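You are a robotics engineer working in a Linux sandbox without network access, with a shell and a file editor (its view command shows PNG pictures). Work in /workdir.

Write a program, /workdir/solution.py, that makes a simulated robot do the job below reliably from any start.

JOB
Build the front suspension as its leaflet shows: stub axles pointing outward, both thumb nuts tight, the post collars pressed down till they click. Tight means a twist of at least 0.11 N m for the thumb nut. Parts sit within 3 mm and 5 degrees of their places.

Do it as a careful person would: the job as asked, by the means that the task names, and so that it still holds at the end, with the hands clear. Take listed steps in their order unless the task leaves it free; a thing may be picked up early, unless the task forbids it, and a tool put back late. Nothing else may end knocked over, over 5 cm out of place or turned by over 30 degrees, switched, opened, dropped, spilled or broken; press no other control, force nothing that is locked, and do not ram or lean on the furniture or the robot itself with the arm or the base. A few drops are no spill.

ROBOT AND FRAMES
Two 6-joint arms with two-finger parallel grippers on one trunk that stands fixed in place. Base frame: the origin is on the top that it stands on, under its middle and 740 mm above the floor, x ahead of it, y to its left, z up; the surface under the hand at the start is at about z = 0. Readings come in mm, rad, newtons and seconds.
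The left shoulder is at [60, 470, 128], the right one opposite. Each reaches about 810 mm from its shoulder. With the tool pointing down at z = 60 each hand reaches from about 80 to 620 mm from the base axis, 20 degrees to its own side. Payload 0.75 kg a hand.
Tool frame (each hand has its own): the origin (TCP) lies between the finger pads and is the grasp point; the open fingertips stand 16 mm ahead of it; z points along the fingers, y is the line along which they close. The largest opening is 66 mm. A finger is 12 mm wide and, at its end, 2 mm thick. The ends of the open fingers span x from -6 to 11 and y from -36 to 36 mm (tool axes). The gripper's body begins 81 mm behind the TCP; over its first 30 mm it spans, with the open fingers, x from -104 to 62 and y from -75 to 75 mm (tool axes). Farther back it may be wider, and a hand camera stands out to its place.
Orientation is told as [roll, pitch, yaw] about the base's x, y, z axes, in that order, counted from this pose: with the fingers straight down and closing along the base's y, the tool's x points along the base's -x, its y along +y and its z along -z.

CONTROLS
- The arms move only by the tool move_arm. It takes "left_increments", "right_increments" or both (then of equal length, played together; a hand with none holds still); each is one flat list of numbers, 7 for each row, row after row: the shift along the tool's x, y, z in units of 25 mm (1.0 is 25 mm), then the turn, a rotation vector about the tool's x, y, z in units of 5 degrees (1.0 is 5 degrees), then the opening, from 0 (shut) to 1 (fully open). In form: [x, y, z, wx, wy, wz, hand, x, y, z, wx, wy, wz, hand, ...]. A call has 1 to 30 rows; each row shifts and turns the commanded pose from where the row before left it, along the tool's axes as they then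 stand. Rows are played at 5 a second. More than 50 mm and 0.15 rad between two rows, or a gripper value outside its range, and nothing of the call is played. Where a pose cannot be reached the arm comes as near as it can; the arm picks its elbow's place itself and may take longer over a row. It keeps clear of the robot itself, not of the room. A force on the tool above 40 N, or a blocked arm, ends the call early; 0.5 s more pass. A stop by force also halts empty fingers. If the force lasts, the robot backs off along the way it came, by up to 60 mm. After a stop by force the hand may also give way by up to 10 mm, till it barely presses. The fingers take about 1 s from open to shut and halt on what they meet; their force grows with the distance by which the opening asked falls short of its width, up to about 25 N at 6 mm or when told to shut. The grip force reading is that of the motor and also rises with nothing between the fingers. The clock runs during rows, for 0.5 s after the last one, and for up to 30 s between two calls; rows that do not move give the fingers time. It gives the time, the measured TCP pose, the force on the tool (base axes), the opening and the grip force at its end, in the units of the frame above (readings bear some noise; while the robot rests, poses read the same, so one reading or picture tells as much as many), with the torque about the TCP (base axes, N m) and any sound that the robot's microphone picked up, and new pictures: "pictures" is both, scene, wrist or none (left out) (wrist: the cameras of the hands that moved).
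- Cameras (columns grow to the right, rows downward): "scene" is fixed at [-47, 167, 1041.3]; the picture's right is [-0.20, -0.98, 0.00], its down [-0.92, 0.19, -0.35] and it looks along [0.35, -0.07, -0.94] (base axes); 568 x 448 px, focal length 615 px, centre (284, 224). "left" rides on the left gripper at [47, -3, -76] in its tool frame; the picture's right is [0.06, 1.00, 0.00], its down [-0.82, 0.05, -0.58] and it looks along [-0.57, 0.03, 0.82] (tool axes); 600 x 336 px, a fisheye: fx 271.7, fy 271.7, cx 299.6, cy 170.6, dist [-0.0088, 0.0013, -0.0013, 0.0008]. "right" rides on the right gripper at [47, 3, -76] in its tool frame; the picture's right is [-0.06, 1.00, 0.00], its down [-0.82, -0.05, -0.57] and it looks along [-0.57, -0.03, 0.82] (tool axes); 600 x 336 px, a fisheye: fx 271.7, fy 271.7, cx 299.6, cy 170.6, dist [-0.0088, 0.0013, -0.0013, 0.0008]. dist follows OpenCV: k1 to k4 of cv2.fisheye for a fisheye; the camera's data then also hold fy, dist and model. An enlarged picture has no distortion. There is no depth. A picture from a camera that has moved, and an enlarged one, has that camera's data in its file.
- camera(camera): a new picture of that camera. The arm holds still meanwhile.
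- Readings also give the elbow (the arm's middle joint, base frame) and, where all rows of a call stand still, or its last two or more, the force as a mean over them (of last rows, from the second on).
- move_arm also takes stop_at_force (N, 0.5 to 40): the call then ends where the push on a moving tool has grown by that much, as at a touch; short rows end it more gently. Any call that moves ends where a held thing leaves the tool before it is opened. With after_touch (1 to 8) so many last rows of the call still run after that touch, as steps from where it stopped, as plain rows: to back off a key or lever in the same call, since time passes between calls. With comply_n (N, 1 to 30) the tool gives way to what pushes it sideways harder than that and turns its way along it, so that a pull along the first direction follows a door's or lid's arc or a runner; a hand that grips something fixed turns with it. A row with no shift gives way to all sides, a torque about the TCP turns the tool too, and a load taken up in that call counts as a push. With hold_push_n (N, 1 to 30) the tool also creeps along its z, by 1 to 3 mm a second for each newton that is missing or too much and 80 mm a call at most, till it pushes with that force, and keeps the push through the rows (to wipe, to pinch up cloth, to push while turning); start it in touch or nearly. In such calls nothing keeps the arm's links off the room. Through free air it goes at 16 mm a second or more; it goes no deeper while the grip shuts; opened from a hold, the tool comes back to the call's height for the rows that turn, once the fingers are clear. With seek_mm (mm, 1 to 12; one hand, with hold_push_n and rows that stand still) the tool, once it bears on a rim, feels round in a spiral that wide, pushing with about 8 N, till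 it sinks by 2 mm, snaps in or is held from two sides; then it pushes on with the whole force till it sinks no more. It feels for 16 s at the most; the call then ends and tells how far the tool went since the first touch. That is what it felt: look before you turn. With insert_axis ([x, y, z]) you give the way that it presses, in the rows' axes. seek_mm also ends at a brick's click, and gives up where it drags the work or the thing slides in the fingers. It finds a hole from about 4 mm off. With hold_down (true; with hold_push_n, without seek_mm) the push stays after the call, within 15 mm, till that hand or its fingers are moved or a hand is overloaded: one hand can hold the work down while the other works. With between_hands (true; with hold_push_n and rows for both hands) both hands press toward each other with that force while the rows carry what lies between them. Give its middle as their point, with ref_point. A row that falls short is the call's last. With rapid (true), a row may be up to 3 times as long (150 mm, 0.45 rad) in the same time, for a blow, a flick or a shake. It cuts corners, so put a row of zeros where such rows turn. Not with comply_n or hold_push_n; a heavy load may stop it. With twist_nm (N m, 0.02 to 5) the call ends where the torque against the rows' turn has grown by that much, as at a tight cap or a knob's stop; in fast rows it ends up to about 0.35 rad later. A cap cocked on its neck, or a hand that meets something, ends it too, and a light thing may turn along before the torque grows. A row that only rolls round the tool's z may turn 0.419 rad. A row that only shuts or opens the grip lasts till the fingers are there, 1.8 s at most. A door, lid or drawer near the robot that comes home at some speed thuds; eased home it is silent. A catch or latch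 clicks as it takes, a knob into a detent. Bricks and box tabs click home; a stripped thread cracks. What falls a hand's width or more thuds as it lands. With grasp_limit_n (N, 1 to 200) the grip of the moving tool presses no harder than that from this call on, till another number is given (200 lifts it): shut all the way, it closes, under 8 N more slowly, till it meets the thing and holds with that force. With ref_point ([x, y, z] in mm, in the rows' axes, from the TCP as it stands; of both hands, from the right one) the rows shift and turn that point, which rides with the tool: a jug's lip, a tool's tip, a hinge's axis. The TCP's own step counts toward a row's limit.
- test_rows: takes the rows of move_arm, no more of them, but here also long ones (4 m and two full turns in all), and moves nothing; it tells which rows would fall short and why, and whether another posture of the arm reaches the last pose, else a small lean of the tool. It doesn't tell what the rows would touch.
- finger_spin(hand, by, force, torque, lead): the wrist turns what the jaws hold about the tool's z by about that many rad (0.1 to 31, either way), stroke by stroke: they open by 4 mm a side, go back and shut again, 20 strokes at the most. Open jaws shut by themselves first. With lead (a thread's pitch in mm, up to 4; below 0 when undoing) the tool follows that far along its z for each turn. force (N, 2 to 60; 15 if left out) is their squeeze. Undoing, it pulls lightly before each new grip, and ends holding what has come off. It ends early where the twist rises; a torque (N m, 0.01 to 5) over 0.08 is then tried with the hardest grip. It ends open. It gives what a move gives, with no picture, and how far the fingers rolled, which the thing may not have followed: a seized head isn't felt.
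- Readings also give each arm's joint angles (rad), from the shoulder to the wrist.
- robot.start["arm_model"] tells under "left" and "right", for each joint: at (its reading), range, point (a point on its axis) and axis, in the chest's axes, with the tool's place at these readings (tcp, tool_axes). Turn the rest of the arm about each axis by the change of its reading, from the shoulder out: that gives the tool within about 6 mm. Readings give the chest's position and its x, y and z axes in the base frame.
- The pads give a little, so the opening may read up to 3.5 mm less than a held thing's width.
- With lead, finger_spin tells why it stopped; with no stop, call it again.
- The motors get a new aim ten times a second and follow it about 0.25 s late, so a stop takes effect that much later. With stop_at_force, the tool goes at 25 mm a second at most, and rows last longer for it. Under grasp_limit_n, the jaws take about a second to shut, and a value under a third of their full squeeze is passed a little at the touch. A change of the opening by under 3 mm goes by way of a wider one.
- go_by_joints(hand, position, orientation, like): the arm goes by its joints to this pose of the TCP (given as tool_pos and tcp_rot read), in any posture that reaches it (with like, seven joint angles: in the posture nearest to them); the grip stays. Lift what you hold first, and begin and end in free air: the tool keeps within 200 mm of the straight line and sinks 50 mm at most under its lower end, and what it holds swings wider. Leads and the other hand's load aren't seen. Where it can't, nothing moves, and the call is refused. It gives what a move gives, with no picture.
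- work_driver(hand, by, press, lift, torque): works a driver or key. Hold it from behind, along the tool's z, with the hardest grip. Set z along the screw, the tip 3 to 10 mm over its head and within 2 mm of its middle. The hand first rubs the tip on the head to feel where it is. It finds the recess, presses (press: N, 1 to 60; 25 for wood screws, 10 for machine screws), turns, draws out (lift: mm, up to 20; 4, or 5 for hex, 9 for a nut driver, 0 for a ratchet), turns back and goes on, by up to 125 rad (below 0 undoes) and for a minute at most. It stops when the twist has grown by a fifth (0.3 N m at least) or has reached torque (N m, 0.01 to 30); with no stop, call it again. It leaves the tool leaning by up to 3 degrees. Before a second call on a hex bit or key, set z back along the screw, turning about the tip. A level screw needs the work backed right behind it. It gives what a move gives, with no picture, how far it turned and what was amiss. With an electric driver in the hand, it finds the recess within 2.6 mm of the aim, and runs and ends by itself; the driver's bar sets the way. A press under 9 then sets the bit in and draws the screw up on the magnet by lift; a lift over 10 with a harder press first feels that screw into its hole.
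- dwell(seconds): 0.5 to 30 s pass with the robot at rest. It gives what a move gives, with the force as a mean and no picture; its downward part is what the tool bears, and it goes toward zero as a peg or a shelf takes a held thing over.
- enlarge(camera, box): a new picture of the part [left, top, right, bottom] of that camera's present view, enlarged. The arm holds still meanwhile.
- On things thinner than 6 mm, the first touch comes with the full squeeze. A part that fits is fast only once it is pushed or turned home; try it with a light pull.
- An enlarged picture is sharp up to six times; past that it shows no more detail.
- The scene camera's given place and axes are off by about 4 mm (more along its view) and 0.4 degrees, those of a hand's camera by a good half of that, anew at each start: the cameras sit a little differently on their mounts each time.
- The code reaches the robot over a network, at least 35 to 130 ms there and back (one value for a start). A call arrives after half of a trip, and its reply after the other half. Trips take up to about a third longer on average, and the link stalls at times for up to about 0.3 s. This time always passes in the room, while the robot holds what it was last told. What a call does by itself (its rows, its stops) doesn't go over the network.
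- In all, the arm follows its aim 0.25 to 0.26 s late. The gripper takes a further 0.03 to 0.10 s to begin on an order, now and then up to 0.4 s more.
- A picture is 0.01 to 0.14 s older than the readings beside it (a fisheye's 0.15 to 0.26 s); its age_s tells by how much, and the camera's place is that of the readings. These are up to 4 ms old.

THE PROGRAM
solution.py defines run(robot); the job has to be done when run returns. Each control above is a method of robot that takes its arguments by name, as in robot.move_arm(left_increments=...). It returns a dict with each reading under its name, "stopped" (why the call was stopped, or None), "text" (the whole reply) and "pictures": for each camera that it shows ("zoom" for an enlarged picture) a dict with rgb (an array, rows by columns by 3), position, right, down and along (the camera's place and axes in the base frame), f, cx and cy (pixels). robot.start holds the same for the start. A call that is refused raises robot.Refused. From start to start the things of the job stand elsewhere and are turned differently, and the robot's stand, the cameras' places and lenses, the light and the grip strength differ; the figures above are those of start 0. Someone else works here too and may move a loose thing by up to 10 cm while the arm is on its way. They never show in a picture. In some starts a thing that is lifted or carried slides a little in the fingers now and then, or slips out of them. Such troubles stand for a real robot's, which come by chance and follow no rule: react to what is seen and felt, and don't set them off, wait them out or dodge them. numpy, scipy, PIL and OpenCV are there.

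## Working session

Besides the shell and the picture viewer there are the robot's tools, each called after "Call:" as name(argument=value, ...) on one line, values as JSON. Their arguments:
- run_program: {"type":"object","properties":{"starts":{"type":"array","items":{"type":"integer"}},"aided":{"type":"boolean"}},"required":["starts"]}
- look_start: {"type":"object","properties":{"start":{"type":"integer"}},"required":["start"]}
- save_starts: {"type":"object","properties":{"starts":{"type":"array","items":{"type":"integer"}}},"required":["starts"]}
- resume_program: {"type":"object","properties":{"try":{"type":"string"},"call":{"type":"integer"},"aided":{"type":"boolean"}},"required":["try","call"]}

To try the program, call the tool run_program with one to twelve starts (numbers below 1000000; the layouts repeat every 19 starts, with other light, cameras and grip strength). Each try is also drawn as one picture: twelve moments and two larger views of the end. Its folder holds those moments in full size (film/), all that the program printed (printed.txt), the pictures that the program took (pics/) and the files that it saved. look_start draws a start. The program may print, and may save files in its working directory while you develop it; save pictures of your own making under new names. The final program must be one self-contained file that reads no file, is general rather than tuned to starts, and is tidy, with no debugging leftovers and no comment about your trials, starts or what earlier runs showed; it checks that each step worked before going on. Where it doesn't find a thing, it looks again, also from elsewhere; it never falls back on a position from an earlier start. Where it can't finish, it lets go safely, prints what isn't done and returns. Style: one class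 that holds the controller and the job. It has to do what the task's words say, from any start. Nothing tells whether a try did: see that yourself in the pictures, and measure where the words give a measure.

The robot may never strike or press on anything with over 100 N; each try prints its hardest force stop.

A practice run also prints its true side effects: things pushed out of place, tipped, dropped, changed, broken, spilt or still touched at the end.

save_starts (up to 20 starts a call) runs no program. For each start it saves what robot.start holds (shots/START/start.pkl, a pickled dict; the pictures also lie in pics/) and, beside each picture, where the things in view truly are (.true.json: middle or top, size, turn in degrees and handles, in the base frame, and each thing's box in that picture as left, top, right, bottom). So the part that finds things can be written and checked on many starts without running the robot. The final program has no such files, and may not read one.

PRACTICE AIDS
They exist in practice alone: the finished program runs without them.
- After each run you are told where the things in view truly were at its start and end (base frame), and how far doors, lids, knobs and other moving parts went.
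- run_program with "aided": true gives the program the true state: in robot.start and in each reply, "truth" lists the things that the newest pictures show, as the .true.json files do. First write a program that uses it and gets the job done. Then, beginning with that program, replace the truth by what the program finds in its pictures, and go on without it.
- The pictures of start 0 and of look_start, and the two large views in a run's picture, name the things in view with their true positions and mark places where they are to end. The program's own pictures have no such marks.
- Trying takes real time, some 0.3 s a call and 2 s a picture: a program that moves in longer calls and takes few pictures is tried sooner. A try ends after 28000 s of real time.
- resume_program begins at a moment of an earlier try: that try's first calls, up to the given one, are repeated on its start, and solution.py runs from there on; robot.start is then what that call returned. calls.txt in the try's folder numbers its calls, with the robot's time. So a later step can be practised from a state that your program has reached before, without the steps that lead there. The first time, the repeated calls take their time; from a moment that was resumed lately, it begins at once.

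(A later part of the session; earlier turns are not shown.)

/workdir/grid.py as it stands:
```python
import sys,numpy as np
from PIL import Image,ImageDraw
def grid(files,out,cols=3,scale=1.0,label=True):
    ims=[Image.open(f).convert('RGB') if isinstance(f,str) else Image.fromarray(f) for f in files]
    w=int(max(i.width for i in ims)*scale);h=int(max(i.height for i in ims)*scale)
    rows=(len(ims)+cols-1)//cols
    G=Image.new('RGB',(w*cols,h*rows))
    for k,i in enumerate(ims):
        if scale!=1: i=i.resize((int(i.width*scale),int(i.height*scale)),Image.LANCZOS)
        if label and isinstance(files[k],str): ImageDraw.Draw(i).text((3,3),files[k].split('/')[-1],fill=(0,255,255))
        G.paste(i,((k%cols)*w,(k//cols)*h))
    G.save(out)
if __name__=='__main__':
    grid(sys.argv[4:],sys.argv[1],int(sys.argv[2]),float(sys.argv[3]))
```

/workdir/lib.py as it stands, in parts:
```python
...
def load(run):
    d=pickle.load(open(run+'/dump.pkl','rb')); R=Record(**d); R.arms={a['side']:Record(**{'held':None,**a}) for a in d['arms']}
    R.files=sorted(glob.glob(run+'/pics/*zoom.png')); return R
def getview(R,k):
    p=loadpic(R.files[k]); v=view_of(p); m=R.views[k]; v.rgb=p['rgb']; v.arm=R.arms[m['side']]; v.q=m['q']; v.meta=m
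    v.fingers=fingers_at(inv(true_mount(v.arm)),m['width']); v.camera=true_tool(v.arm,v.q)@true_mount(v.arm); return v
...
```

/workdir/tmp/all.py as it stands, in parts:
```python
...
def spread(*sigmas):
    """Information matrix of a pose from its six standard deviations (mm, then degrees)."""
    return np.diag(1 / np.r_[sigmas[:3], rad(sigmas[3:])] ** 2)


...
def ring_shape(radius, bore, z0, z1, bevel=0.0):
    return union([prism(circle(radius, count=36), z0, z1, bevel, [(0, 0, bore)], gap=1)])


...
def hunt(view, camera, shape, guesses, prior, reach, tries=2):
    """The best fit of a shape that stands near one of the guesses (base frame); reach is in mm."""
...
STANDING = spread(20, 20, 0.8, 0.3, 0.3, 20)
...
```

```bash
cd /workdir; cat dev/x_nut.py; cut -c1-200 runs/018_start35/log.txt | tail -70; python - <<'E'
import pickle,numpy as np
s=pickle.load(open('shots/0/start.pkl','rb')); print(np.round(s['arm_model']['left']['range'],2))
E
```

```text
def engage(self, arm, tool):
    holes = apply(arm.grip, arm.held.kind.shape.holes)
    self.guide(arm, shifted(tool, Z * 6), speed=8, rest=2)
    self.guide(arm, shifted(tool, Z * 3), speed=8, rest=2)
    self.steer(arm, shifted(tool, Z * 2.5), holes, 0.4, 1.2, tries=4)
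    say('before', apply(true_tool(arm, arm.q), holes) - apply(tool, holes), 'grip', twist_of(arm.grip)[:3], 'tilt', np.degrees(tilt_of(true_tool(arm, arm.q) @ pose(rotation=DOWN))))
    self.save()
    self.guide(arm, shifted(tool, -Z * 5), speed=3, rest=2, free=False)
    say('after', apply(true_tool(arm, arm.q), holes) - apply(tool, holes), self.reply[arm.side + '_mean force'])
    self.look(arm, surround(NUT, true_tool(arm, arm.q) @ arm.grip, 8))
    return True
def tighten(self, arm, step, tool):
    self.save()
    for k in range(4):
        r = self.call('finger_spin', hand=arm.side, by=6.3, force=15, torque=0.13, lead=0.8)
        say(r['text'].replace('\n', ' | ')[:900] if k == 0 else r['text'].split('\n')[0:2], {k: v for k, v in r.items() if not k.startswith(('left', 'right', 'text', 'pic', 'chest'))})
        say(miss_of(true_tool(arm, arm.q), tool) * [1, 1, 1, 57, 57, 57], arm.width, arm.q)
        self.look(arm, surround(NUT, self.seat_of(step) @ pose(Z * 6), 10))
Dev.engage, Dev.tighten = engage, tighten
def body(b):
    b.do(b.steps[11])
def run(robot): main(robot, body, '/workdir/runs/014_start35/st/308.pkl')
 692   1 c389 v-1 turn pos [-0.05  0.04  4.16] q5 -0.428 lag [-4.  1.  5.  0. -2. 12.] T 0.05 15.00 10.30 12
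 695   1 c390 v-1 turn pos [-0.08  0.02  4.16] q5 -1.276 lag [-4.  2.  4. -2. -3.  4.] T 0.01 15.00 9.90 6
 697   1 c391 v-1 turn pos [-0.18  0.07  4.17] q5 -2.107 lag [-3.  3.  3. -3. -2. 13.] T 0.06 15.00 10.00 13
 705   1 c394 v-1 back pos [0.04 0.81 3.57] q5 2.095 lag [-4.  2.  6. -0. -4. -5.] T -0.05 28.20 0.00 -4
 705   1 c395 v0 SAVED
 708   1 c397 v0 shut pos [0.63 1.25 3.69] q5 2.103 lag [-4.  4.  1. -2. -0.  3.] T 0.00 15.00 10.00 3
 710   1 c398 v0 turn pos [1.64 0.27 4.07] q5 1.276 lag [-4.  4. -0. -3. -3. 16.] T 0.05 15.00 9.60 16
 712   1 c399 v0 turn pos [ 1.05 -0.98  3.83] q5 0.430 lag [-3.  3.  3. -2. -9. 10.] T 0.00 15.00 9.60 9
 714   1 c400 v0 turn pos [-0.13 -1.46  3.81] q5 -0.411 lag [ -2.   2.   4.   1. -10.   9.] T 0.02 15.00 10.40 8
 717   1 c401 v0 turn pos [-0.96 -0.97  3.71] q5 -1.254 lag [-2.  2.  4.  3. -8.  6.] T -0.02 15.00 10.30 5
 719   1 c402 v0 turn pos [-1.6   0.03  3.43] q5 -2.090 lag [-2.  1.  6.  3. -6. 10.] T 0.08 15.00 9.70 11
 727   1 c405 v0 back pos [0.29 0.91 3.78] q5 2.099 lag [-2.  2.  4. -4. -4. -1.] T -0.02 28.20 0.00 -2
 727   1 c406 v1 SAVED
 730   1 c408 v1 shut pos [0.49 0.91 3.88] q5 2.104 lag [-3.  3.  3. -1. -4.  4.] T 0.01 15.00 9.60 5
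 732   1 c409 v1 turn pos [0.99 0.17 3.86] q5 1.269 lag [-3.  3.  2. -1. -6.  9.] T 0.05 15.00 10.40 11
 734   1 c410 v1 turn pos [ 0.64 -0.78  3.93] q5 0.423 lag [-3.  2.  4.  1. -9.  3.] T -0.01 15.00 10.40 4
 737   1 c411 v1 turn pos [-0.1  -1.04  3.92] q5 -0.412 lag [ -2.   2.   5.   2. -10.   8.] T 0.03 15.00 10.30 6
 739   1 c412 v1 turn pos [-0.72 -0.56  3.63] q5 -1.255 lag [-3.  2.  6.  4. -9.  5.] T 0.03 15.00 10.40 5
 741   1 c413 v1 turn pos [-0.93  0.12  3.64] q5 -2.089 lag [-2.  1.  6.  2. -7. 11.] T 0.02 15.00 10.40 11
 750   1 c416 v1 back pos [0.32 1.74 3.8 ] q5 2.102 lag [-3.  1.  7. -3. -4.  2.] T 0.04 28.20 0.00 3
 750   1 c417 v2 SAVED
 753   1 c419 v2 shut pos [0.95 1.73 4.  ] q5 2.102 lag [-3.  3.  3. -3. -4.  2.] T -0.01 15.00 9.60 3
 755   1 c420 v2 turn pos [1.74 0.52 3.77] q5 1.271 lag [ -4.   2.   4.  -1. -11.  11.] T 0.00 15.00 10.20 11
 757   2 c421 v2 turn pos [ 0.72 -0.44  3.95] q5 0.430 lag [-1.  4.  2. -2. -8. 10.] T 0.07 15.00 9.70 9
 759   2 c422 v2 turn pos [ 0.16 -0.61  3.84] q5 -0.418 lag [-2.  3.  3.  0. -9.  2.] T 0.04 15.00 9.80 3
 762   2 c423 v2 turn pos [-0.32 -0.33  3.85] q5 -1.253 lag [-1.  3.  3.  0. -8.  7.] T 0.04 15.00 10.10 9
 764   2 c424 v2 turn pos [-0.49 -0.02  3.84] q5 -2.094 lag [ -2.   2.   5.   2. -10.   6.] T 0.05 15.00 9.70 6
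 772   2 c427 v2 back pos [0.67 2.7  4.54] q5 2.102 lag [-2.  2.  3. -6.  0.  2.] T -0.02 28.20 0.00 1
 774   2 c429 v3 SAVED
 776   2 c431 v3 shut pos [0.63 1.09 5.89] q5 2.104 lag [-3.  4.  2. -2. -1.  5.] T 0.02 15.00 10.10 6
 778   2 c432 v3 turn pos [1.05 0.23 6.07] q5 1.269 lag [-2.  3.  2. -2. -4. 10.] T 0.08 15.00 9.70 10
 781   2 c433 v3 turn pos [ 0.79 -0.6   6.14] q5 0.429 lag [-2.  3.  3.  1. -7. 10.] T 0.05 15.00 9.50 10
 783   2 c434 v3 turn pos [ 0.22 -0.86  5.73] q5 -0.417 lag [-3.  3.  4.  3. -7.  4.] T 0.05 15.00 8.90 6
 785   2 c435 v3 turn pos [-0.46 -0.57  5.63] q5 -1.256 lag [-2.  3.  4.  3. -6.  6.] T 0.04 15.00 9.90 6
 787   2 c436 v3 turn pos [-0.79  0.09  5.85] q5 -2.096 lag [-2.  3.  4.  2. -4.  6.] T 0.01 15.00 9.80 7
 796   2 c439 v3 back pos [0.78 1.26 5.98] q5 2.102 lag [-2.  2.  6. -3. -5.  2.] T -0.02 28.20 0.10 1
 796   2 c440 v4 SAVED
 799   2 c442 v4 shut pos [0.76 1.57 6.39] q5 2.103 lag [-3.  2.  4. -3. -2.  3.] T 0.00 15.00 9.70 3
 801   2 c443 v4 turn pos [1.37 0.4  6.27] q5 1.266 lag [-3.  3.  3. -3. -6.  6.] T 0.06 15.00 9.30 5
 803   2 c444 v4 turn pos [ 0.45 -0.41  6.54] q5 0.426 lag [-3.  3.  2.  2. -4.  6.] T 0.01 15.00 9.90 6
 805   2 c445 v4 turn pos [ 0.22 -0.48  5.83] q5 -0.415 lag [-3.  2.  6.  3. -8.  5.] T 0.05 15.00 9.80 6
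 808   2 c446 v4 turn pos [0.94 0.87 5.58] q5 -1.251 lag [-4.  2.  7. -4. -6.  9.] T 0.05 15.00 9.80 7
 810   2 c447 v4 turn pos [ 7.12 -0.35  7.08] q5 -2.086 lag [-10.   2.   2. -12. -19.  14.] T 0.06 11.00 15.20 13
 818   2 c450 v4 back pos [0.65 0.62 7.07] q5 2.100 lag [-3.  3.  0. -2. -1.  0.] T -0.04 27.80 0.10 1
 820   2 c452 v5 SAVED
 823   2 c454 v5 shut pos [0.09 0.69 5.47] q5 2.101 lag [-3.  1.  4. -4. -0.  5.] T 0.02 15.00 10.10 5
 825   2 c455 v5 turn pos [0.04 0.28 5.56] q5 1.265 lag [-3.  1.  3. -2.  1.  9.] T 0.05 15.40 11.00 9
 827   2 c456 v5 turn pos [0.12 0.11 5.67] q5 0.429 lag [-3.  1.  3. -3.  1. 13.] T 0.12 15.00 9.40 13
 830   2 c457 v5 turn pos [-0.01 -0.79  5.65] q5 -0.414 lag [-3.  1.  2. -2. -1. 10.] T 0.05 15.20 9.60 9
 832   2 c458 v5 turn pos [-1.03 -1.06  5.62] q5 -1.255 lag [-3.  1.  2.  1. -2.  9.] T 0.06 15.20 10.20 9
 834   2 c459 v5 turn pos [-1.05 -0.13  5.46] q5 -2.096 lag [-3.  3.  0. -2.  3.  8.] T -0.03 15.00 9.90 8
 842   2 c462 v5 back pos [ 0.52 -0.08  5.65] q5 2.102 lag [-3.  0.  4. -4. -5.  2.] T -0.01 28.20 0.10 1
 842   2 c463 v6 SAVED
 845   2 c465 v6 shut pos [-0.35 -0.26  5.84] q5 2.101 lag [-2.  4.  1. -1.  2.  1.] T 0.05 15.00 9.70 1
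 847   2 c466 v6 turn pos [-5.86 -1.04  5.19] q5 1.276 lag [ 7.  4.  3.  4.  8. 16.] T 0.06 13.30 9.50 16
 850   2 c467 v6 turn pos [-8.05  6.36  5.19] q5 0.434 lag [ 4. -2. 14.  2. 32. 14.] T 0.00 2.40 13.80 15
 851   2 c468 v6 STOP move_arm stopped in row 4 (left hand): the held thing left the tool; the commanded pose is now the measured one []
 851   2 c468 v6 turn pos [-6.49  8.77  5.47] q5 0.149 lag [0. 0. 0. 0. 0. 0.] T -0.04 0.00 25.90 1
 853   3 c469 v6 turn pos [-6.43  9.3   5.69] q5 -0.688 lag [-0. -1.  1. -2.  1.  2.] T 0.00 0.00 25.60 3
 856   3 c470 v6 turn pos [-7.28  8.36  5.86] q5 -1.529 lag [ 1. -2.  1.  0. -3.  2.] T -0.03 0.00 25.80 2
 858   3 c471 v6 turn pos [-5.79 12.41  5.69] q5 -2.365 lag [-5. -2.  4. -2.  6.  6.] T 0.03 0.00 25.20 6
 868   3 c474 v6 back pos [-19.5    1.25   7.12] q5 2.089 lag [ 21.  -6.   4.  24. -12. -11.] T -0.19 28.30 0.40 -11
 871   3 c477 v7 SAVED
 874   3 c479 v7 shut pos [-0.51 -0.74  4.83] q5 2.077 lag [-1.  4.  1. -1. -4. -0.] T -0.05 15.40 9.50 0
 874   3 c479 v7 SAVED
 875   3 c480 v7 more pos [-0.58 -0.64  5.24] q5 1.980 lag [-0.  4. -0. -1. -1.  3.] T 0.05 15.40 10.30 4
 876   3 c481 v7 more pos [-1.11 -0.98  5.23] q5 1.884 lag [ 2.  3.  2. -2. -4.  6.] T 0.03 15.40 9.90 6
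 878   3 c482 v7 more pos [-1.75 -1.18  5.52] q5 1.780 lag [ 2.  4. -1.  0.  0.  3.] T 0.02 15.00 10.10 3
 878   3 c483 v8 SAVED
[[-3.05  3.05]
 [-1.82  1.22]
 [ 0.    0.  ]
 [ 0.03  3.11]
 [-3.05  3.05]
 [-1.83  2.2 ]
 [-3.05  3.05]]
```

```bash
cd /workdir; cut -c1-220 runs/019_start35/log.txt | tail -30; cut -c1-200 runs/021_start35/log.txt | head -48; cat det4.py | head -40; cat spr2.py
```

```text
 798   1 c442 v-1 shut pos [0.68 1.16 6.28] q5 2.104 lag [-2.  3.  4. -4. -2.  4.] T -0.05 14.60 32.70
 801   1 c443 v-1 turn pos [ 1.15 -0.42  5.95] q5 0.715 lag [-3.  3.  3. -1. -7. 15.] T 0.11 14.60 33.40
 802   1 c444 v-1 turn pos [ 0.93 -0.59  5.93] q5 0.570 lag [-3.  3.  5. -0. -9. 10.] T 0.12 14.60 32.80
 803   1 c445 v-1 turn pos [ 0.87 -0.74  5.93] q5 0.429 lag [-3.  3.  4.  2. -8.  9.] T 0.09 14.60 32.40
 804   1 c446 v-1 turn pos [ 0.78 -0.88  5.93] q5 0.291 lag [-2.  3.  4.  0. -9. 11.] T 0.17 14.60 32.90
 805   1 c447 v-1 turn pos [ 0.51 -0.93  5.92] q5 0.154 lag [-3.  2.  5.  2. -9. 14.] T 0.18 14.60 32.80
 806   1 c448 v-1 turn pos [ 0.54 -0.71  5.94] q5 0.018 lag [-2.  3.  5. -2. -8. 18.] T 0.16 14.60 32.80
 808   1 c450 v0 turn pos [ 0.27 -0.55  5.93] q5 -0.126 lag [-2.  2.  6. -0. -9. 14.] T 0.16 14.60 32.90
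 809   1 c451 v0 turn pos [ 0.25 -0.32  5.95] q5 -0.266 lag [-1.  2.  5. -2. -7. 14.] T 0.09 14.60 33.00
 810   1 c452 v0 turn pos [-0.1   0.2   6.06] q5 -0.405 lag [-1.  2.  6. -3. -4. 15.] T 0.08 14.60 33.40
 811   1 c453 v0 turn pos [-0.09  0.53  5.97] q5 -0.539 lag [-2.  3.  4. -1. -1. 21.] T 0.21 14.60 32.90
 813   1 c455 v1 turn pos [0.08 1.48 6.  ] q5 -0.682 lag [-3.  2.  6. -4.  0. 18.] T 0.23 14.60 33.20
 814   1 c457 v2 turn pos [0.7  2.12 6.03] q5 -0.827 lag [-5.  3.  4. -3.  4. 13.] T 0.04 14.40 32.90
 815   1 c458 v2 turn pos [1.7  2.95 5.65] q5 -0.966 lag [-6.  2.  7. -6.  1. 14.] T 0.15 14.10 33.20
 818   1 c459 v2 time_s: 817.6 | left_tool_pos: [282.4, 33.7, 109.4] | left_tcp_rot: [0.005, -0.035, -2.054] | left_force: [-0.4, 2.0, -0.5] | left_mean force: [0.4, 1.67, 0.59] | left_torque: [0.13, 0.05, 0.07] | left_g
 818   1 c459 v2 SAVED
 799   1 c443 v-1 plan foam bumper [257.75 195.22   0.  ] left 0.00 False
 806   1 c445 v0 inspect foam bumper 0.59 [-0.01  0.03 -0.44] [-1.12  0.45  0.11 -0.02  0.   -0.11]
 813   1 c449 v0 grasp 41.10 [ 0.27  0.77 -0.19 -0.08 -0.02 -0.12] 33.00
 815   1 c451 v1 grip foam bumper 0.57 320.93 [ 0.18  0.01 -0.13  0.06 -0.06  0.08]
 818   2 c453 v2 grip foam bumper 0.66 320.99 [ 0.02  0.   -0.05 -0.11  0.2  -0.  ]
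 818   2 c454 v3 chassis 0.73 156.24 [-0.02  0.1   0.15 -0.01  0.    0.03]
 826   2 c459 v3 engage [-0.04 -0.25  2.35  0.2  -0.25  2.17] [ 0.4   0.25 -2.18  0.    0.25 -2.56] [0.64, -3.52, 4.4]
 836   2 c466 v3 engage [ 0.36 -0.25  2.86  0.6  -0.25  2.92] [ 0.28 -0.77 -3.27  0.25 -0.77 -3.47] [0.32, -3.45, 6.2]
 840   2 c467 v3 down [ 0.31 -0.81  0.28  0.03 -0.04  0.03] [0.74, -2.89, 4.04]
 843   2 c470 v4 check 0.63 381.56 [ 0.6  -0.27  0.38 -0.26  0.19 -0.05]
 843   2 c470 v4 SAVED
 843   2 c470 v4 plan bumper plate [ 362.87 -132.11    0.  ] right 0.00 False
 851   3 c473 v5 inspect bumper plate 0.62 [ 0.11 -1.6  -0.23] [ 0.11  0.41  0.62 -0.02  0.12  0.07]
 857   3 c477 v5 grasp 19.40 [ 0.3   0.67  0.88 -0.17  0.13 -0.05] 33.10
 859   3 c479 v6 grip bumper plate 0.63 381.56 [ 0.33  0.04 -0.29  0.23  0.42  0.08]
 862   3 c481 v7 grip bumper plate 0.63 385.83 [ 0.09 -0.05 -0.03  0.16 -0.02  0.06]
 862   3 c482 v8 chassis 0.74 219.18 [ 0.29 -0.19  0.05 -0.01 -0.06  0.05]
 870   3 c487 v8 engage [ 0.2   0.14  1.91 -0.    0.14  2.16] [-0.75 -0.33 -4.61 -0.62 -0.33 -4.67] [-0.24, -1.68, 1.92]
 873   3 c488 v8 down [-0.56 -0.26  0.24  0.02  0.18  0.03] [0.05, 3.75, 4.0]
 876   3 c491 v9 check 0.54 457.00 [-0.73 -0.59  0.54 -0.05  0.48  0.03]
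 876   3 c491 v9 SAVED
 876   4 c491 v9 plan post collar [164.75  96.58   0.  ] left 0.00 False
 885   5 c494 v10 inspect post collar 0.74 [-0.08 -1.24 -0.19] [-0.83  0.01  0.24 -0.02 -0.04 -0.05]
 891   5 c498 v10 grasp 13.80 [-0.21 -0.27  0.07  0.1   0.02  0.31] 32.10
 893   5 c500 v11 grip post collar 0.70 152.60 [ 0.08 -0.03 -0.27 -0.09 -0.02 -0.05]
 902   5 c503 v12 grip post collar 0.72 151.90 [ 0.03  0.03 -0.09 -0.01 -0.04 -0.05]
 902   6 c504 v13 chassis 0.77 289.59 [-0.14  0.1   0.29  0.    0.06  0.03]
 907   6 c507 v13 engage [0.1  0.12 3.46] [ 0.07 -0.27 -5.64] [0.16, -1.59, 3.53]
 909   6 c508 v13 SOUND ['heard: snap'] {}
 909   6 c508 v13 down [-0.03  0.22  0.55  0.12 -0.09 -0.05] [-0.02, -2.33, 12.22]
 912   6 c511 v14 check 0.62 194.38 [-0.39  0.3   1.25  0.01  0.23 -0.11]
 912   6 c511 v14 SAVED
 918   6 c515 v14 over tips [-0.08  0.08 28.18] tilt [ 0.09  0.09 -0.01] lag [-2. -7. 11. -8. -5.  3.] F [-2.11, 6.99, -1.45] 9.40
 918   6 c515 v14 SAVED
 920   6 c517 v15 near tips [ 0.13 -0.17 12.9 ] tilt [0.26 0.11 0.07] lag [ -2. -12.  -8.  -5.   6.   4.] F [0.95, -2.69, 4.04] 9.40
 922   6 c519 v16 push 3 tips [ 0.18 -0.57 10.3 ] tilt [0.17 0.02 0.06] lag [ -2. -13.  -9.  -6.   5.   5.] F [1.11, -3.75, 7.92] 9.40
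 923   6 c520 v16 push 6 tips [ 0.19 -0.7  10.19] tilt [ 0.07 -0.02  0.06] lag [ -1. -17. -12.  -6.  11.   5.] F [1.31, -4.98, 15.78] 9.40
 924   6 c521 v16 push 9 tips [ 0.2  -1.05 10.17] tilt [-0.09 -0.08 -0.06] lag [ -1. -22. -15.  -6.  16.   3.] F [1.09, -3.79, 18.18] 9.90
 925   6 c523 v17 push 12 tips [ 0.51 -1.46 10.03] tilt [-0.49 -0.17 -0.06] lag [ -2. -29. -15.  -6.  15.   2.] F [0.9, -1.76, 20.45] 10.60
 926   6 c524 v17 push 15 tips [ 0.75 -1.75 10.12] tilt [-0.79 -0.34 -0.06] lag [ -2. -35. -15.  -7.  16.   3.] F [0.74, -0.45, 23.1] 10.60
 928   6 c525 v17 push 18 tips [ 0.75 -1.97 10.01] tilt [-0.84 -0.36 -0.06] lag [ -2. -39. -19.  -7.  23.   3.] F [-0.83, 2.25, 27.16] 11.00
 929   6 c527 v18 push 21 tips [ 0.87 -2.13  9.99] tilt [-1.06 -0.44 -0.06] lag [ -2. -45. -20.  -7.  26.   3.] F [-0.47, 2.82, 31.06] 11.40
 930   6 c528 v18 push 24 tips [ 0.88 -2.48  9.98] tilt [-1.22 -0.51 -0.06] lag [ -2. -50. -23.  -7.  31.   3.] F [-1.15, 4.87, 35.08] 11.70
 931   6 c529 v18 push 27 tips [ 0.86 -2.65  9.95] tilt [-1.47 -0.48 -0.06] lag [ -3. -56. -23.  -5.  34.   2.] F [-1.94, 6.59, 39.32] 12.20
 932   6 c531 v19 STOP move_arm stopped in row 2 (left hand): the force on the tool passed its limit at 44 N (the readings are from after the stop); the commanded pose is now the measured one []
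from det import *
for run in sys.argv[1:]:
    R=load(run); T=truth(int(run.split('start')[1])); b=builder(R); t0=time.time(); b.steps=leaflet_steps(); b.parts=[Record(kind=s.kind,place=None,fitted=False) for s in b.steps]; n=0
    for k,m in enumerate(R.views):
        if m['tag']!='survey' or all(p.place is not None for p in b.parts): continue
        b.take_stock(getview(R,k)); n+=1
    bad=[]
    for p in b.parts:
        if p.place is None: bad.append(('missing',p.kind.name)); continue
        c=apply(p.place,p.kind.middle)[:2]; t=min(T,key=lambda t:norm(c-t['centre'][:2]))
        if norm(c-t['centre'][:2])<25 and t['name']!=p.kind.name: bad.append(('wrong',p.kind.name,t['name']))
    t1=time.time(); pickle.dump([p.place for p in b.parts],open(run+'/places.pkl','wb')); out=[]
    for s in b.steps:
        c=[p for p in b.parts if p.kind is s.kind and not p.fitted]; seat=b.seat_of(s)
        p=min(c,key=lambda p:norm(p.place[:3,3]-seat[:3,3]) if p.place is not None else 1e9)
        if p.place is not None:
            m=b.plan(p,s); w=s.kind.name.split()[-2][:2]+s.kind.name.split()[-1][:2]+':'
            for it in range(3):
                if m is None: w+='NONE'; break
                w+='%s%.0f/%.0f'%(m.arm.side[0].upper(),np.degrees(tilt_of(m.tool@pose(rotation=DOWN))),m.cost)
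                if m.stop is None: break
                p.place=m.stop; m=b.plan(p,s); w+='>'
            out.append(w)
        p.place=seat; p.fitted=True; s.part=p
    print(run[-2:],n,'views %.0f s plan %.0f s'%(t1-t0,time.time()-t1),R.chassis[:2,3],bad,'\n   ',' '.join(out),flush=True)
from det import *
from grid import grid
import re
S=[]
for run in sorted(glob.glob('runs/014*')):
    R=load(run)
    for l in open(run+'/log.txt'):
        m=re.search(r' v(\d+) (inspect|grip) kingpin spring ([\d.]+)',l)
        if m and float(m[3])>0.1:
            k=int(m[1]); v=getview(R,k); me=v.meta
            if m[2]=='grip': pl=inv(true_mount(v.arm))@me['grip']
            else:
                P=[p for n,p,f in me['parts'] if n=='kingpin spring' and p is not None and not f]; pl=min((inv(v.camera)@p for p in P),key=lambda p:norm(p[:2,3]))
            S.append((m[2],v,pl))
if __name__=='__main__':
  ims=[]
  for t,v,pl in [s for s in S if s[0]=='inspect']+[s for s in S if s[0]=='grip'][:5]:
    f=hunt(v,v.camera,SPRING.shape,[v.camera@pl],STANDING,4); im=draw(v,[(SPRING.shape,f.place,v.fingers)],1); c=project(v,apply(f.place,SPRING.shape.middle)); s=int(22*v.f/f.place[2,3])
    ims.append(cv2.resize(cv2.getRectSubPix(im,(s,s),tuple(c)),(320,320)))
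  grid(ims,'tmp/g.png',4,1.0)
```

```bash
cd /workdir; for r in runs/014*; do echo $r; awk '/ plan /{k=$6" "$7} / check | down /{print k, $0}' $r/log.txt | cut -c1-150 | grep check; done | awk '{$3=$4=$5=$6=$7="";print}' | head -60; grep -h grasp runs/014*/log.txt | awk '{print $NF}' | tr '\n' ' '; cat det.py | head -30
```

```text
runs/014_start22      
riser block      0.54 312.54 [ 0.17 -0.35 0.86 -0.03 0.29 0.1 ]
riser block      0.54 311.88 [-0.25 0.17 1.46 0.04 0.36 -0. ]
lower wishbone      0.38 673.23 [ 0.84 -0.13 -0.32 -0.6 -0.36 0.19]
lower wishbone      0.51 634.63 [-0.52 0.46 0.06 -0.01 0.55 -0.23]
left steering      0.44 451.88 [-0.72 0.57 -0.34 -1.13 0.23 0.15]
right steering      0.59 439.98 [ 0.38 0.15 -0.68 1.11 0.03 0.05]
kingpin spring      0.49 96.32 [ 0.92 -0.3 -0.34 -0.09 -0.41 -0.06]
kingpin spring      0.55 86.58 [ 0.14 0.01 -1.28 0.41 0.43 -0.12]
upper wishbone      0.39 578.19 [ 0.38 -0.48 0.76 -0.94 0.52 0.07]
upper wishbone      0.48 646.09 [-0.07 -0.45 0.4 -2.06 -0.61 -0.01]
cross brace      0.59 377.86 [-0.62 -0.17 0.19 -0.21 -0.31 -0.11]
runs/014_start31      
riser block      0.57 312.35 [ 0.06 0.25 0.89 -0.18 0.33 -0.34]
riser block      0.55 346.96 [-0.92 -0.21 0.39 0.55 0.68 -0.98]
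lower wishbone      0.40 708.21 [ 0.24 -0.25 -0.76 -0.95 -0.11 0.15]
lower wishbone      0.47 713.94 [-0.2 0.1 -0.02 -0.67 0.22 -0.2 ]
left steering      0.48 451.74 [-0.07 0.22 0.2 -0.98 0.35 -0.79]
right steering      0.53 446.81 [ 0.19 0.02 -0.44 1.01 -0.17 0.1 ]
kingpin spring      0.42 87.38 [-0.42 -0.24 -0.55 0.05 0.09 -0.05]
kingpin spring      0.50 88.17 [-0.12 0.66 -0.7 0.33 0.13 0.15]
upper wishbone      0.42 579.40 [-0.05 -0.33 0.4 -1.32 0.71 0.36]
upper wishbone      0.43 575.86 [ 0.44 -0.27 0.93 -0.37 -0.77 -0.09]
cross brace      0.47 378.96 [ 0. 0.29 1.06 -0.11 -0.23 0.17]
runs/014_start35      
riser block      0.64 312.49 [ 0.49 0.27 0.67 0. -0.23 0.02]
riser block      0.65 312.61 [ 0.63 0.11 0.81 -0.04 -0.25 -0.16]
lower wishbone      0.48 661.56 [ 0.41 -0.24 -0.24 -0.91 -0.23 0.05]
lower wishbone      0.49 657.14 [ 0.09 0.35 0.37 0.16 0.1 -0.27]
left steering      0.51 387.91 [ 0.57 -0.45 -0.18 -1.27 -0.1 0.38]
right steering      0.52 401.80 [ 0.31 0.06 -1.46 1.19 0.15 -0.65]
kingpin spring      0.57 87.11 [-0.25 0.83 -0.34 0.06 0.52 -0.31]
kingpin spring      0.59 92.31 [-0.74 0.21 -0.92 0.17 -0.12 -0.05]
upper wishbone      0.47 573.43 [-0.31 -0.29 0.94 -1.33 0.22 -0.03]
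upper wishbone      0.41 612.64 [ 0.42 -0. 0.46 -1.19 -0.4 -0.28]
cross brace      0.53 377.14 [ 0.4 -0.27 0.42 0.25 0.75 -0.37]
runs/014_start36      
riser block      0.59 309.71 [ 0.6 0.03 0.34 -0.02 -0.26 -0.2 ]
riser block      0.54 312.03 [-0.07 0.54 0.56 -0.06 -0.12 0.07]
lower wishbone      0.41 698.63 [ 0.78 0.48 -0.17 -0.55 -0.44 0.18]
lower wishbone      0.48 711.81 [ 0.18 0.02 -0.36 -0.43 0.09 -0.01]
left steering      0.48 429.44 [ 0.38 0.01 -0.29 -0.97 -0.16 0.05]
right steering      0.53 448.26 [ 0.22 -0.01 -0.24 1.02 0.05 -0.6 ]
kingpin spring      0.15 90.43 [-0.1 0.13 0.04 0.03 -0.04 -0.03]
28.10 28.20 28.20 27.90 28.10 28.00 27.90 27.90 28.20 27.80 27.70 26.10 26.20 26.10 26.50 25.70 26.00 26.00 25.90 26.80 26.10 26.00 26.20 25.80 26.10 33.30 32.80 32.50 32.60 32.60 32.90 33.40 33.50 33.10 33.30 32.90 23.90 23.70 24.00 24.00 24.30 23.40 23.80 from lib import *
import sys,time
def truth(s):
    T={}
    for c in ('scene','left','right'):
        for t in json.load(open(f'shots/{s%19}/pics/000_{c}.true.json'))['things']: T[tuple(t['centre'])]=t
    return list(T.values())
def builder(R):
    b=SuspensionBuilder.__new__(SuspensionBuilder); b.arms=[R.arms['left'],R.arms['right']]; b.chassis=R.chassis; b.parts=[]; return b
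if __name__=='__main__':
  out=[]
  for run in sys.argv[2:]:
    R=load(run); T=truth(int(run.split('start')[1])); b=builder(R); t0=time.time()
    for k,m in enumerate(R.views):
        if m['tag']!='survey': continue
        v=getview(R,k); cam=v.camera
        for pts in patches(v,cam,v.fingers+b.fixtures(cam)):
            c,r=cv2.minEnclosingCircle(pts[:,:2].astype(np.float32)); c=np.array(c)
            t=min(T,key=lambda t:norm(c-t['centre'][:2])); d=norm(c-t['centre'][:2]); name=t['name'] if d<22 else '?'
            res=[]
            for kd in KINDS:
                sh=kd.shape; size=cv2.minEnclosingCircle(sh.corners[:,:2].astype(np.float32))
                if not (0.6*size[1]<r<size[1]+0.6*sh.middle[2]*2+8): continue
                G=[pose((*c,0),yaw=y)@pose((-size[0][0],-size[0][1],0)) for y in rad(np.arange(0,kd.likeness or 1,7.5))]
                f=hunt(v,cam,sh,G,spread(20,20,1,.3,.3,20),6+0.5*sh.middle[2]*2+max(0,r-size[1]))
                vis=visible(v,apply(f.place,sh.cloud),v.fingers+b.fixtures(cam)).mean()
                res.append((kd.name,f.quality,vis,tint_of(v,sh,f.place),cam@f.place))
            out.append((run,k,name,c,r,len(pts),res))
    print(run,time.time()-t0,flush=True)
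  pickle.dump(out,open(sys.argv[1],'wb'))
```

```bash
cd /workdir; grep -n -A12 'plan kingpin' runs/014_start36/log.txt | cut -c1-200 | head -30; cat runs/014_start36/printed.txt | tail -5; cat grid.py mos.py
```

```text
69: 467  77 c236 v73 plan kingpin spring [248.61 104.79   0.  ] left 0.00 False
70- 475  78 c239 v74 inspect kingpin spring 0.40 [ 0.02 -0.01  0.05] [ 0.44 -0.13 -0.99 -0.04 -0.04 -1.42]
71- 485  78 c246 v74 grasp 10.70 [ 0.33  0.41  0.6   0.01  0.18 -0.2 ] 23.80
72- 487  78 c248 v75 grip kingpin spring 0.45 95.54 [-0.37  0.13  0.16  0.12 -6.1   0.04]
73- 492  78 c250 v76 grip kingpin spring 0.38 95.54 [ 0.16 -0.05 -0.09  0.37  0.11  0.07]
74- 492  79 c251 v77 chassis 0.60 460.76 [-0.02  0.1   0.09 -0.25  0.06 -0.01]
75- 492  79 c251 v77 base 0.51 199.02 [ 0.13  0.05 -0.03 -0.28 -0.18  0.02]
76- 502  79 c258 v77 engage [0.82 0.1  3.35] [ 0.51  0.83 -4.34] [1.28, -0.76, 3.46]
77- 505  79 c259 v77 down [ 0.22  0.99  0.35 -0.01 -0.23  0.21] [-1.53, 2.68, 5.64]
78- 508  79 c262 v78 check 0.15 90.43 [-0.1   0.13  0.04  0.03 -0.04 -0.03]
79- 508  79 c262 v78 SAVED
80: 508  79 c262 v78 plan kingpin spring [ 543.78 -238.51    0.  ] right 1.04 False
81- 515  80 c265 v79 inspect kingpin spring 0.02 [0.   0.   0.02] [-5.04 -9.29 -0.04  0.   -0.   -1.91]
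    b.save(); b.do(step)
              ~~~~^^^^^^
  File "solution.py", line 1282, in do
    part = min((part for part in self.loose() if part.kind is step.kind), key=lambda part: norm(part.place[:3, 3] - seat[:3, 3]))
ValueError: min() iterable argument is empty
import sys,numpy as np
from PIL import Image,ImageDraw
def grid(files,out,cols=3,scale=1.0,label=True):
    ims=[Image.open(f).convert('RGB') if isinstance(f,str) else Image.fromarray(f) for f in files]
    w=int(max(i.width for i in ims)*scale);h=int(max(i.height for i in ims)*scale)
    rows=(len(ims)+cols-1)//cols
    G=Image.new('RGB',(w*cols,h*rows))
    for k,i in enumerate(ims):
        if scale!=1: i=i.resize((int(i.width*scale),int(i.height*scale)),Image.LANCZOS)
        if label and isinstance(files[k],str): ImageDraw.Draw(i).text((3,3),files[k].split('/')[-1],fill=(0,255,255))
        G.paste(i,((k%cols)*w,(k//cols)*h))
    G.save(out)
if __name__=='__main__':
    grid(sys.argv[4:],sys.argv[1],int(sys.argv[2]),float(sys.argv[3]))
from det import *
from grid import grid
ims=[]
for run in sys.argv[1:]:
    R=load(run); b=builder(R)
    xs=np.arange(330,-330,-1.5); ys=np.arange(480,-520,-1.5); G=np.stack(np.meshgrid(xs,ys,indexing='ij'),-1); P=np.c_[G.reshape(-1,2),np.zeros(G.size//2)]
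    W=P+[R.chassis[0,3],R.chassis[1,3],0]; best=np.full(len(P),-1.0); out=np.zeros((len(P),3),np.uint8)
    for k,m in enumerate(R.views):
        if m['tag']!='survey': continue
        v=getview(R,k); L=apply(inv(v.camera),W); ok=visible(v,L,v.fingers); sc=v.camera[2,3]/norm(L,axis=1)*ok; up=ok&(sc>best)
        px=project(v,L[up]).round().astype(int); out[up]=v.rgb[px[:,1],px[:,0]]; best[up]=sc[up]
    im=np.ascontiguousarray(out.reshape(len(xs),len(ys),3))
    f=lambda x,y:(int((480-y)/1.5),int((330-x)/1.5))
    cv2.rectangle(im,f(125,245),f(340,-220),(0,255,0),1); cv2.rectangle(im,f(125,245-645-R.chassis[1,3]),f(340,-900),(0,255,0),1); cv2.putText(im,'%s %.0f %.0f'%(run[-2:],*R.chassis[:2,3]),(5,430),0,0.6,(0,255,255),1)
    ims.append(im)
grid(ims,'tmp/g.png',2,1.0)
```

```bash
cd /workdir; cat > t1.py <<'E'
from det import *
from grid import grid
R=load('runs/014_start36'); ims=[]
for k in (74,75,76,78):
    v=getview(R,k); ims.append(cv2.resize(v.rgb,(420,420)))
grid(ims,'tmp/g.png',4,1.0)
E
OMP_NUM_THREADS=1 python t1.py
```

```text
(no output)
```

View /workdir/tmp/g.png

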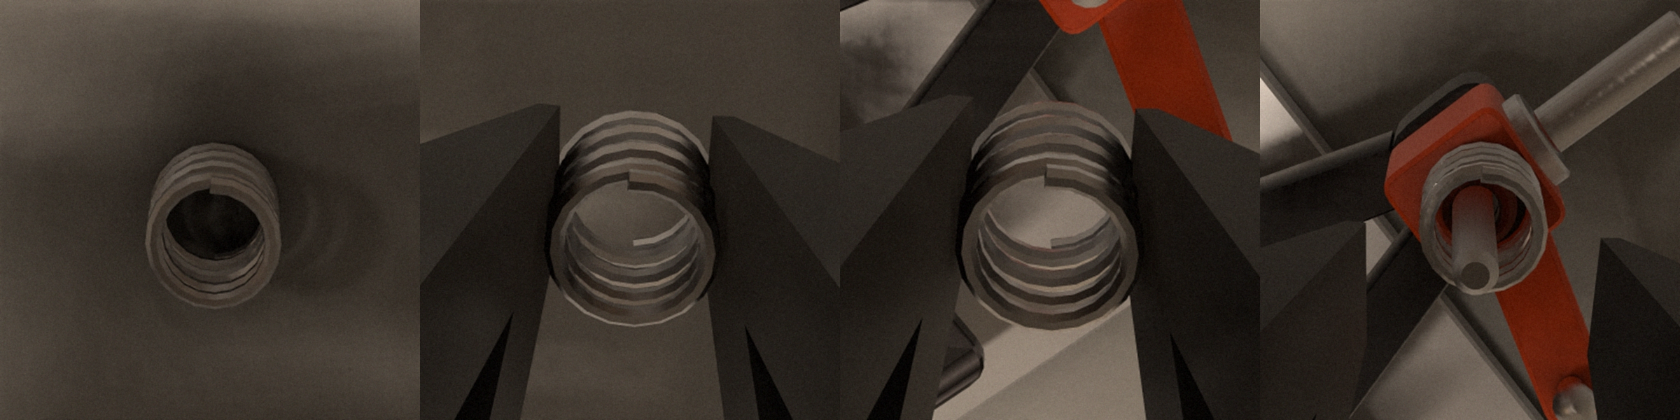

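```bash
cd /workdir; cat > t1.py <<'E'
from spr2 import *
for r,bore,z0,z1 in [(6,4.3,0,11),(5.85,4.4,0.7,11),(5.85,4.4,0.7,11.5),(5.85,4.5,0.7,11.5),(5.85,4.6,0.7,11.5),(5.8,4.5,1,11.3),(5.9,4.5,0.5,11.3),(5.75,4.5,0.7,11.3),(5.85,4.3,0.7,11.3),(5.85,4.5,0.7,12)]:
    sh=ring_shape(r,bore,z0,z1); q={'inspect':[],'grip':[]}; dz=[]
    for t,v,pl in S:
        f=hunt(v,v.camera,sh,[v.camera@pl],spread(20,20,3,1,1,20) if t=='grip' else STANDING,4); q[t].append(f.quality)
        if t=='inspect': dz.append((v.camera@f.place)[2,3])
    print(r,bore,z0,z1,[(round(min(x),2),round(np.mean(x),2)) for x in q.values()],np.round([np.mean(dz),np.std(dz)],2))
E
OMP_NUM_THREADS=1 python t1.py
```

```text
6 4.3 0 11 [(0.3, np.float64(0.38)), (0.24, np.float64(0.39))] [-0.52  0.56]
5.85 4.4 0.7 11 [(0.31, np.float64(0.45)), (0.3, np.float64(0.42))] [0.5  0.55]
5.85 4.4 0.7 11.5 [(0.31, np.float64(0.42)), (0.33, np.float64(0.42))] [0.11 0.43]
5.85 4.5 0.7 11.5 [(0.32, np.float64(0.41)), (0.29, np.float64(0.4))] [-0.13  0.33]
5.85 4.6 0.7 11.5 [(0.34, np.float64(0.4)), (0.28, np.float64(0.42))] [-0.14  0.49]
5.8 4.5 1 11.3 [(0.32, np.float64(0.41)), (0.25, np.float64(0.39))] [0.34 0.63]
5.9 4.5 0.5 11.3 [(0.31, np.float64(0.42)), (0.3, np.float64(0.39))] [-0.46  0.42]
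5.75 4.5 0.7 11.3 [(0.38, np.float64(0.44)), (0.26, np.float64(0.39))] [0.33 0.57]
5.85 4.3 0.7 11.3 [(0.27, np.float64(0.39)), (0.28, np.float64(0.41))] [0.44 0.37]
5.85 4.5 0.7 12 [(0.31, np.float64(0.37)), (0.22, np.float64(0.36))] [-0.58  0.5 ]
```

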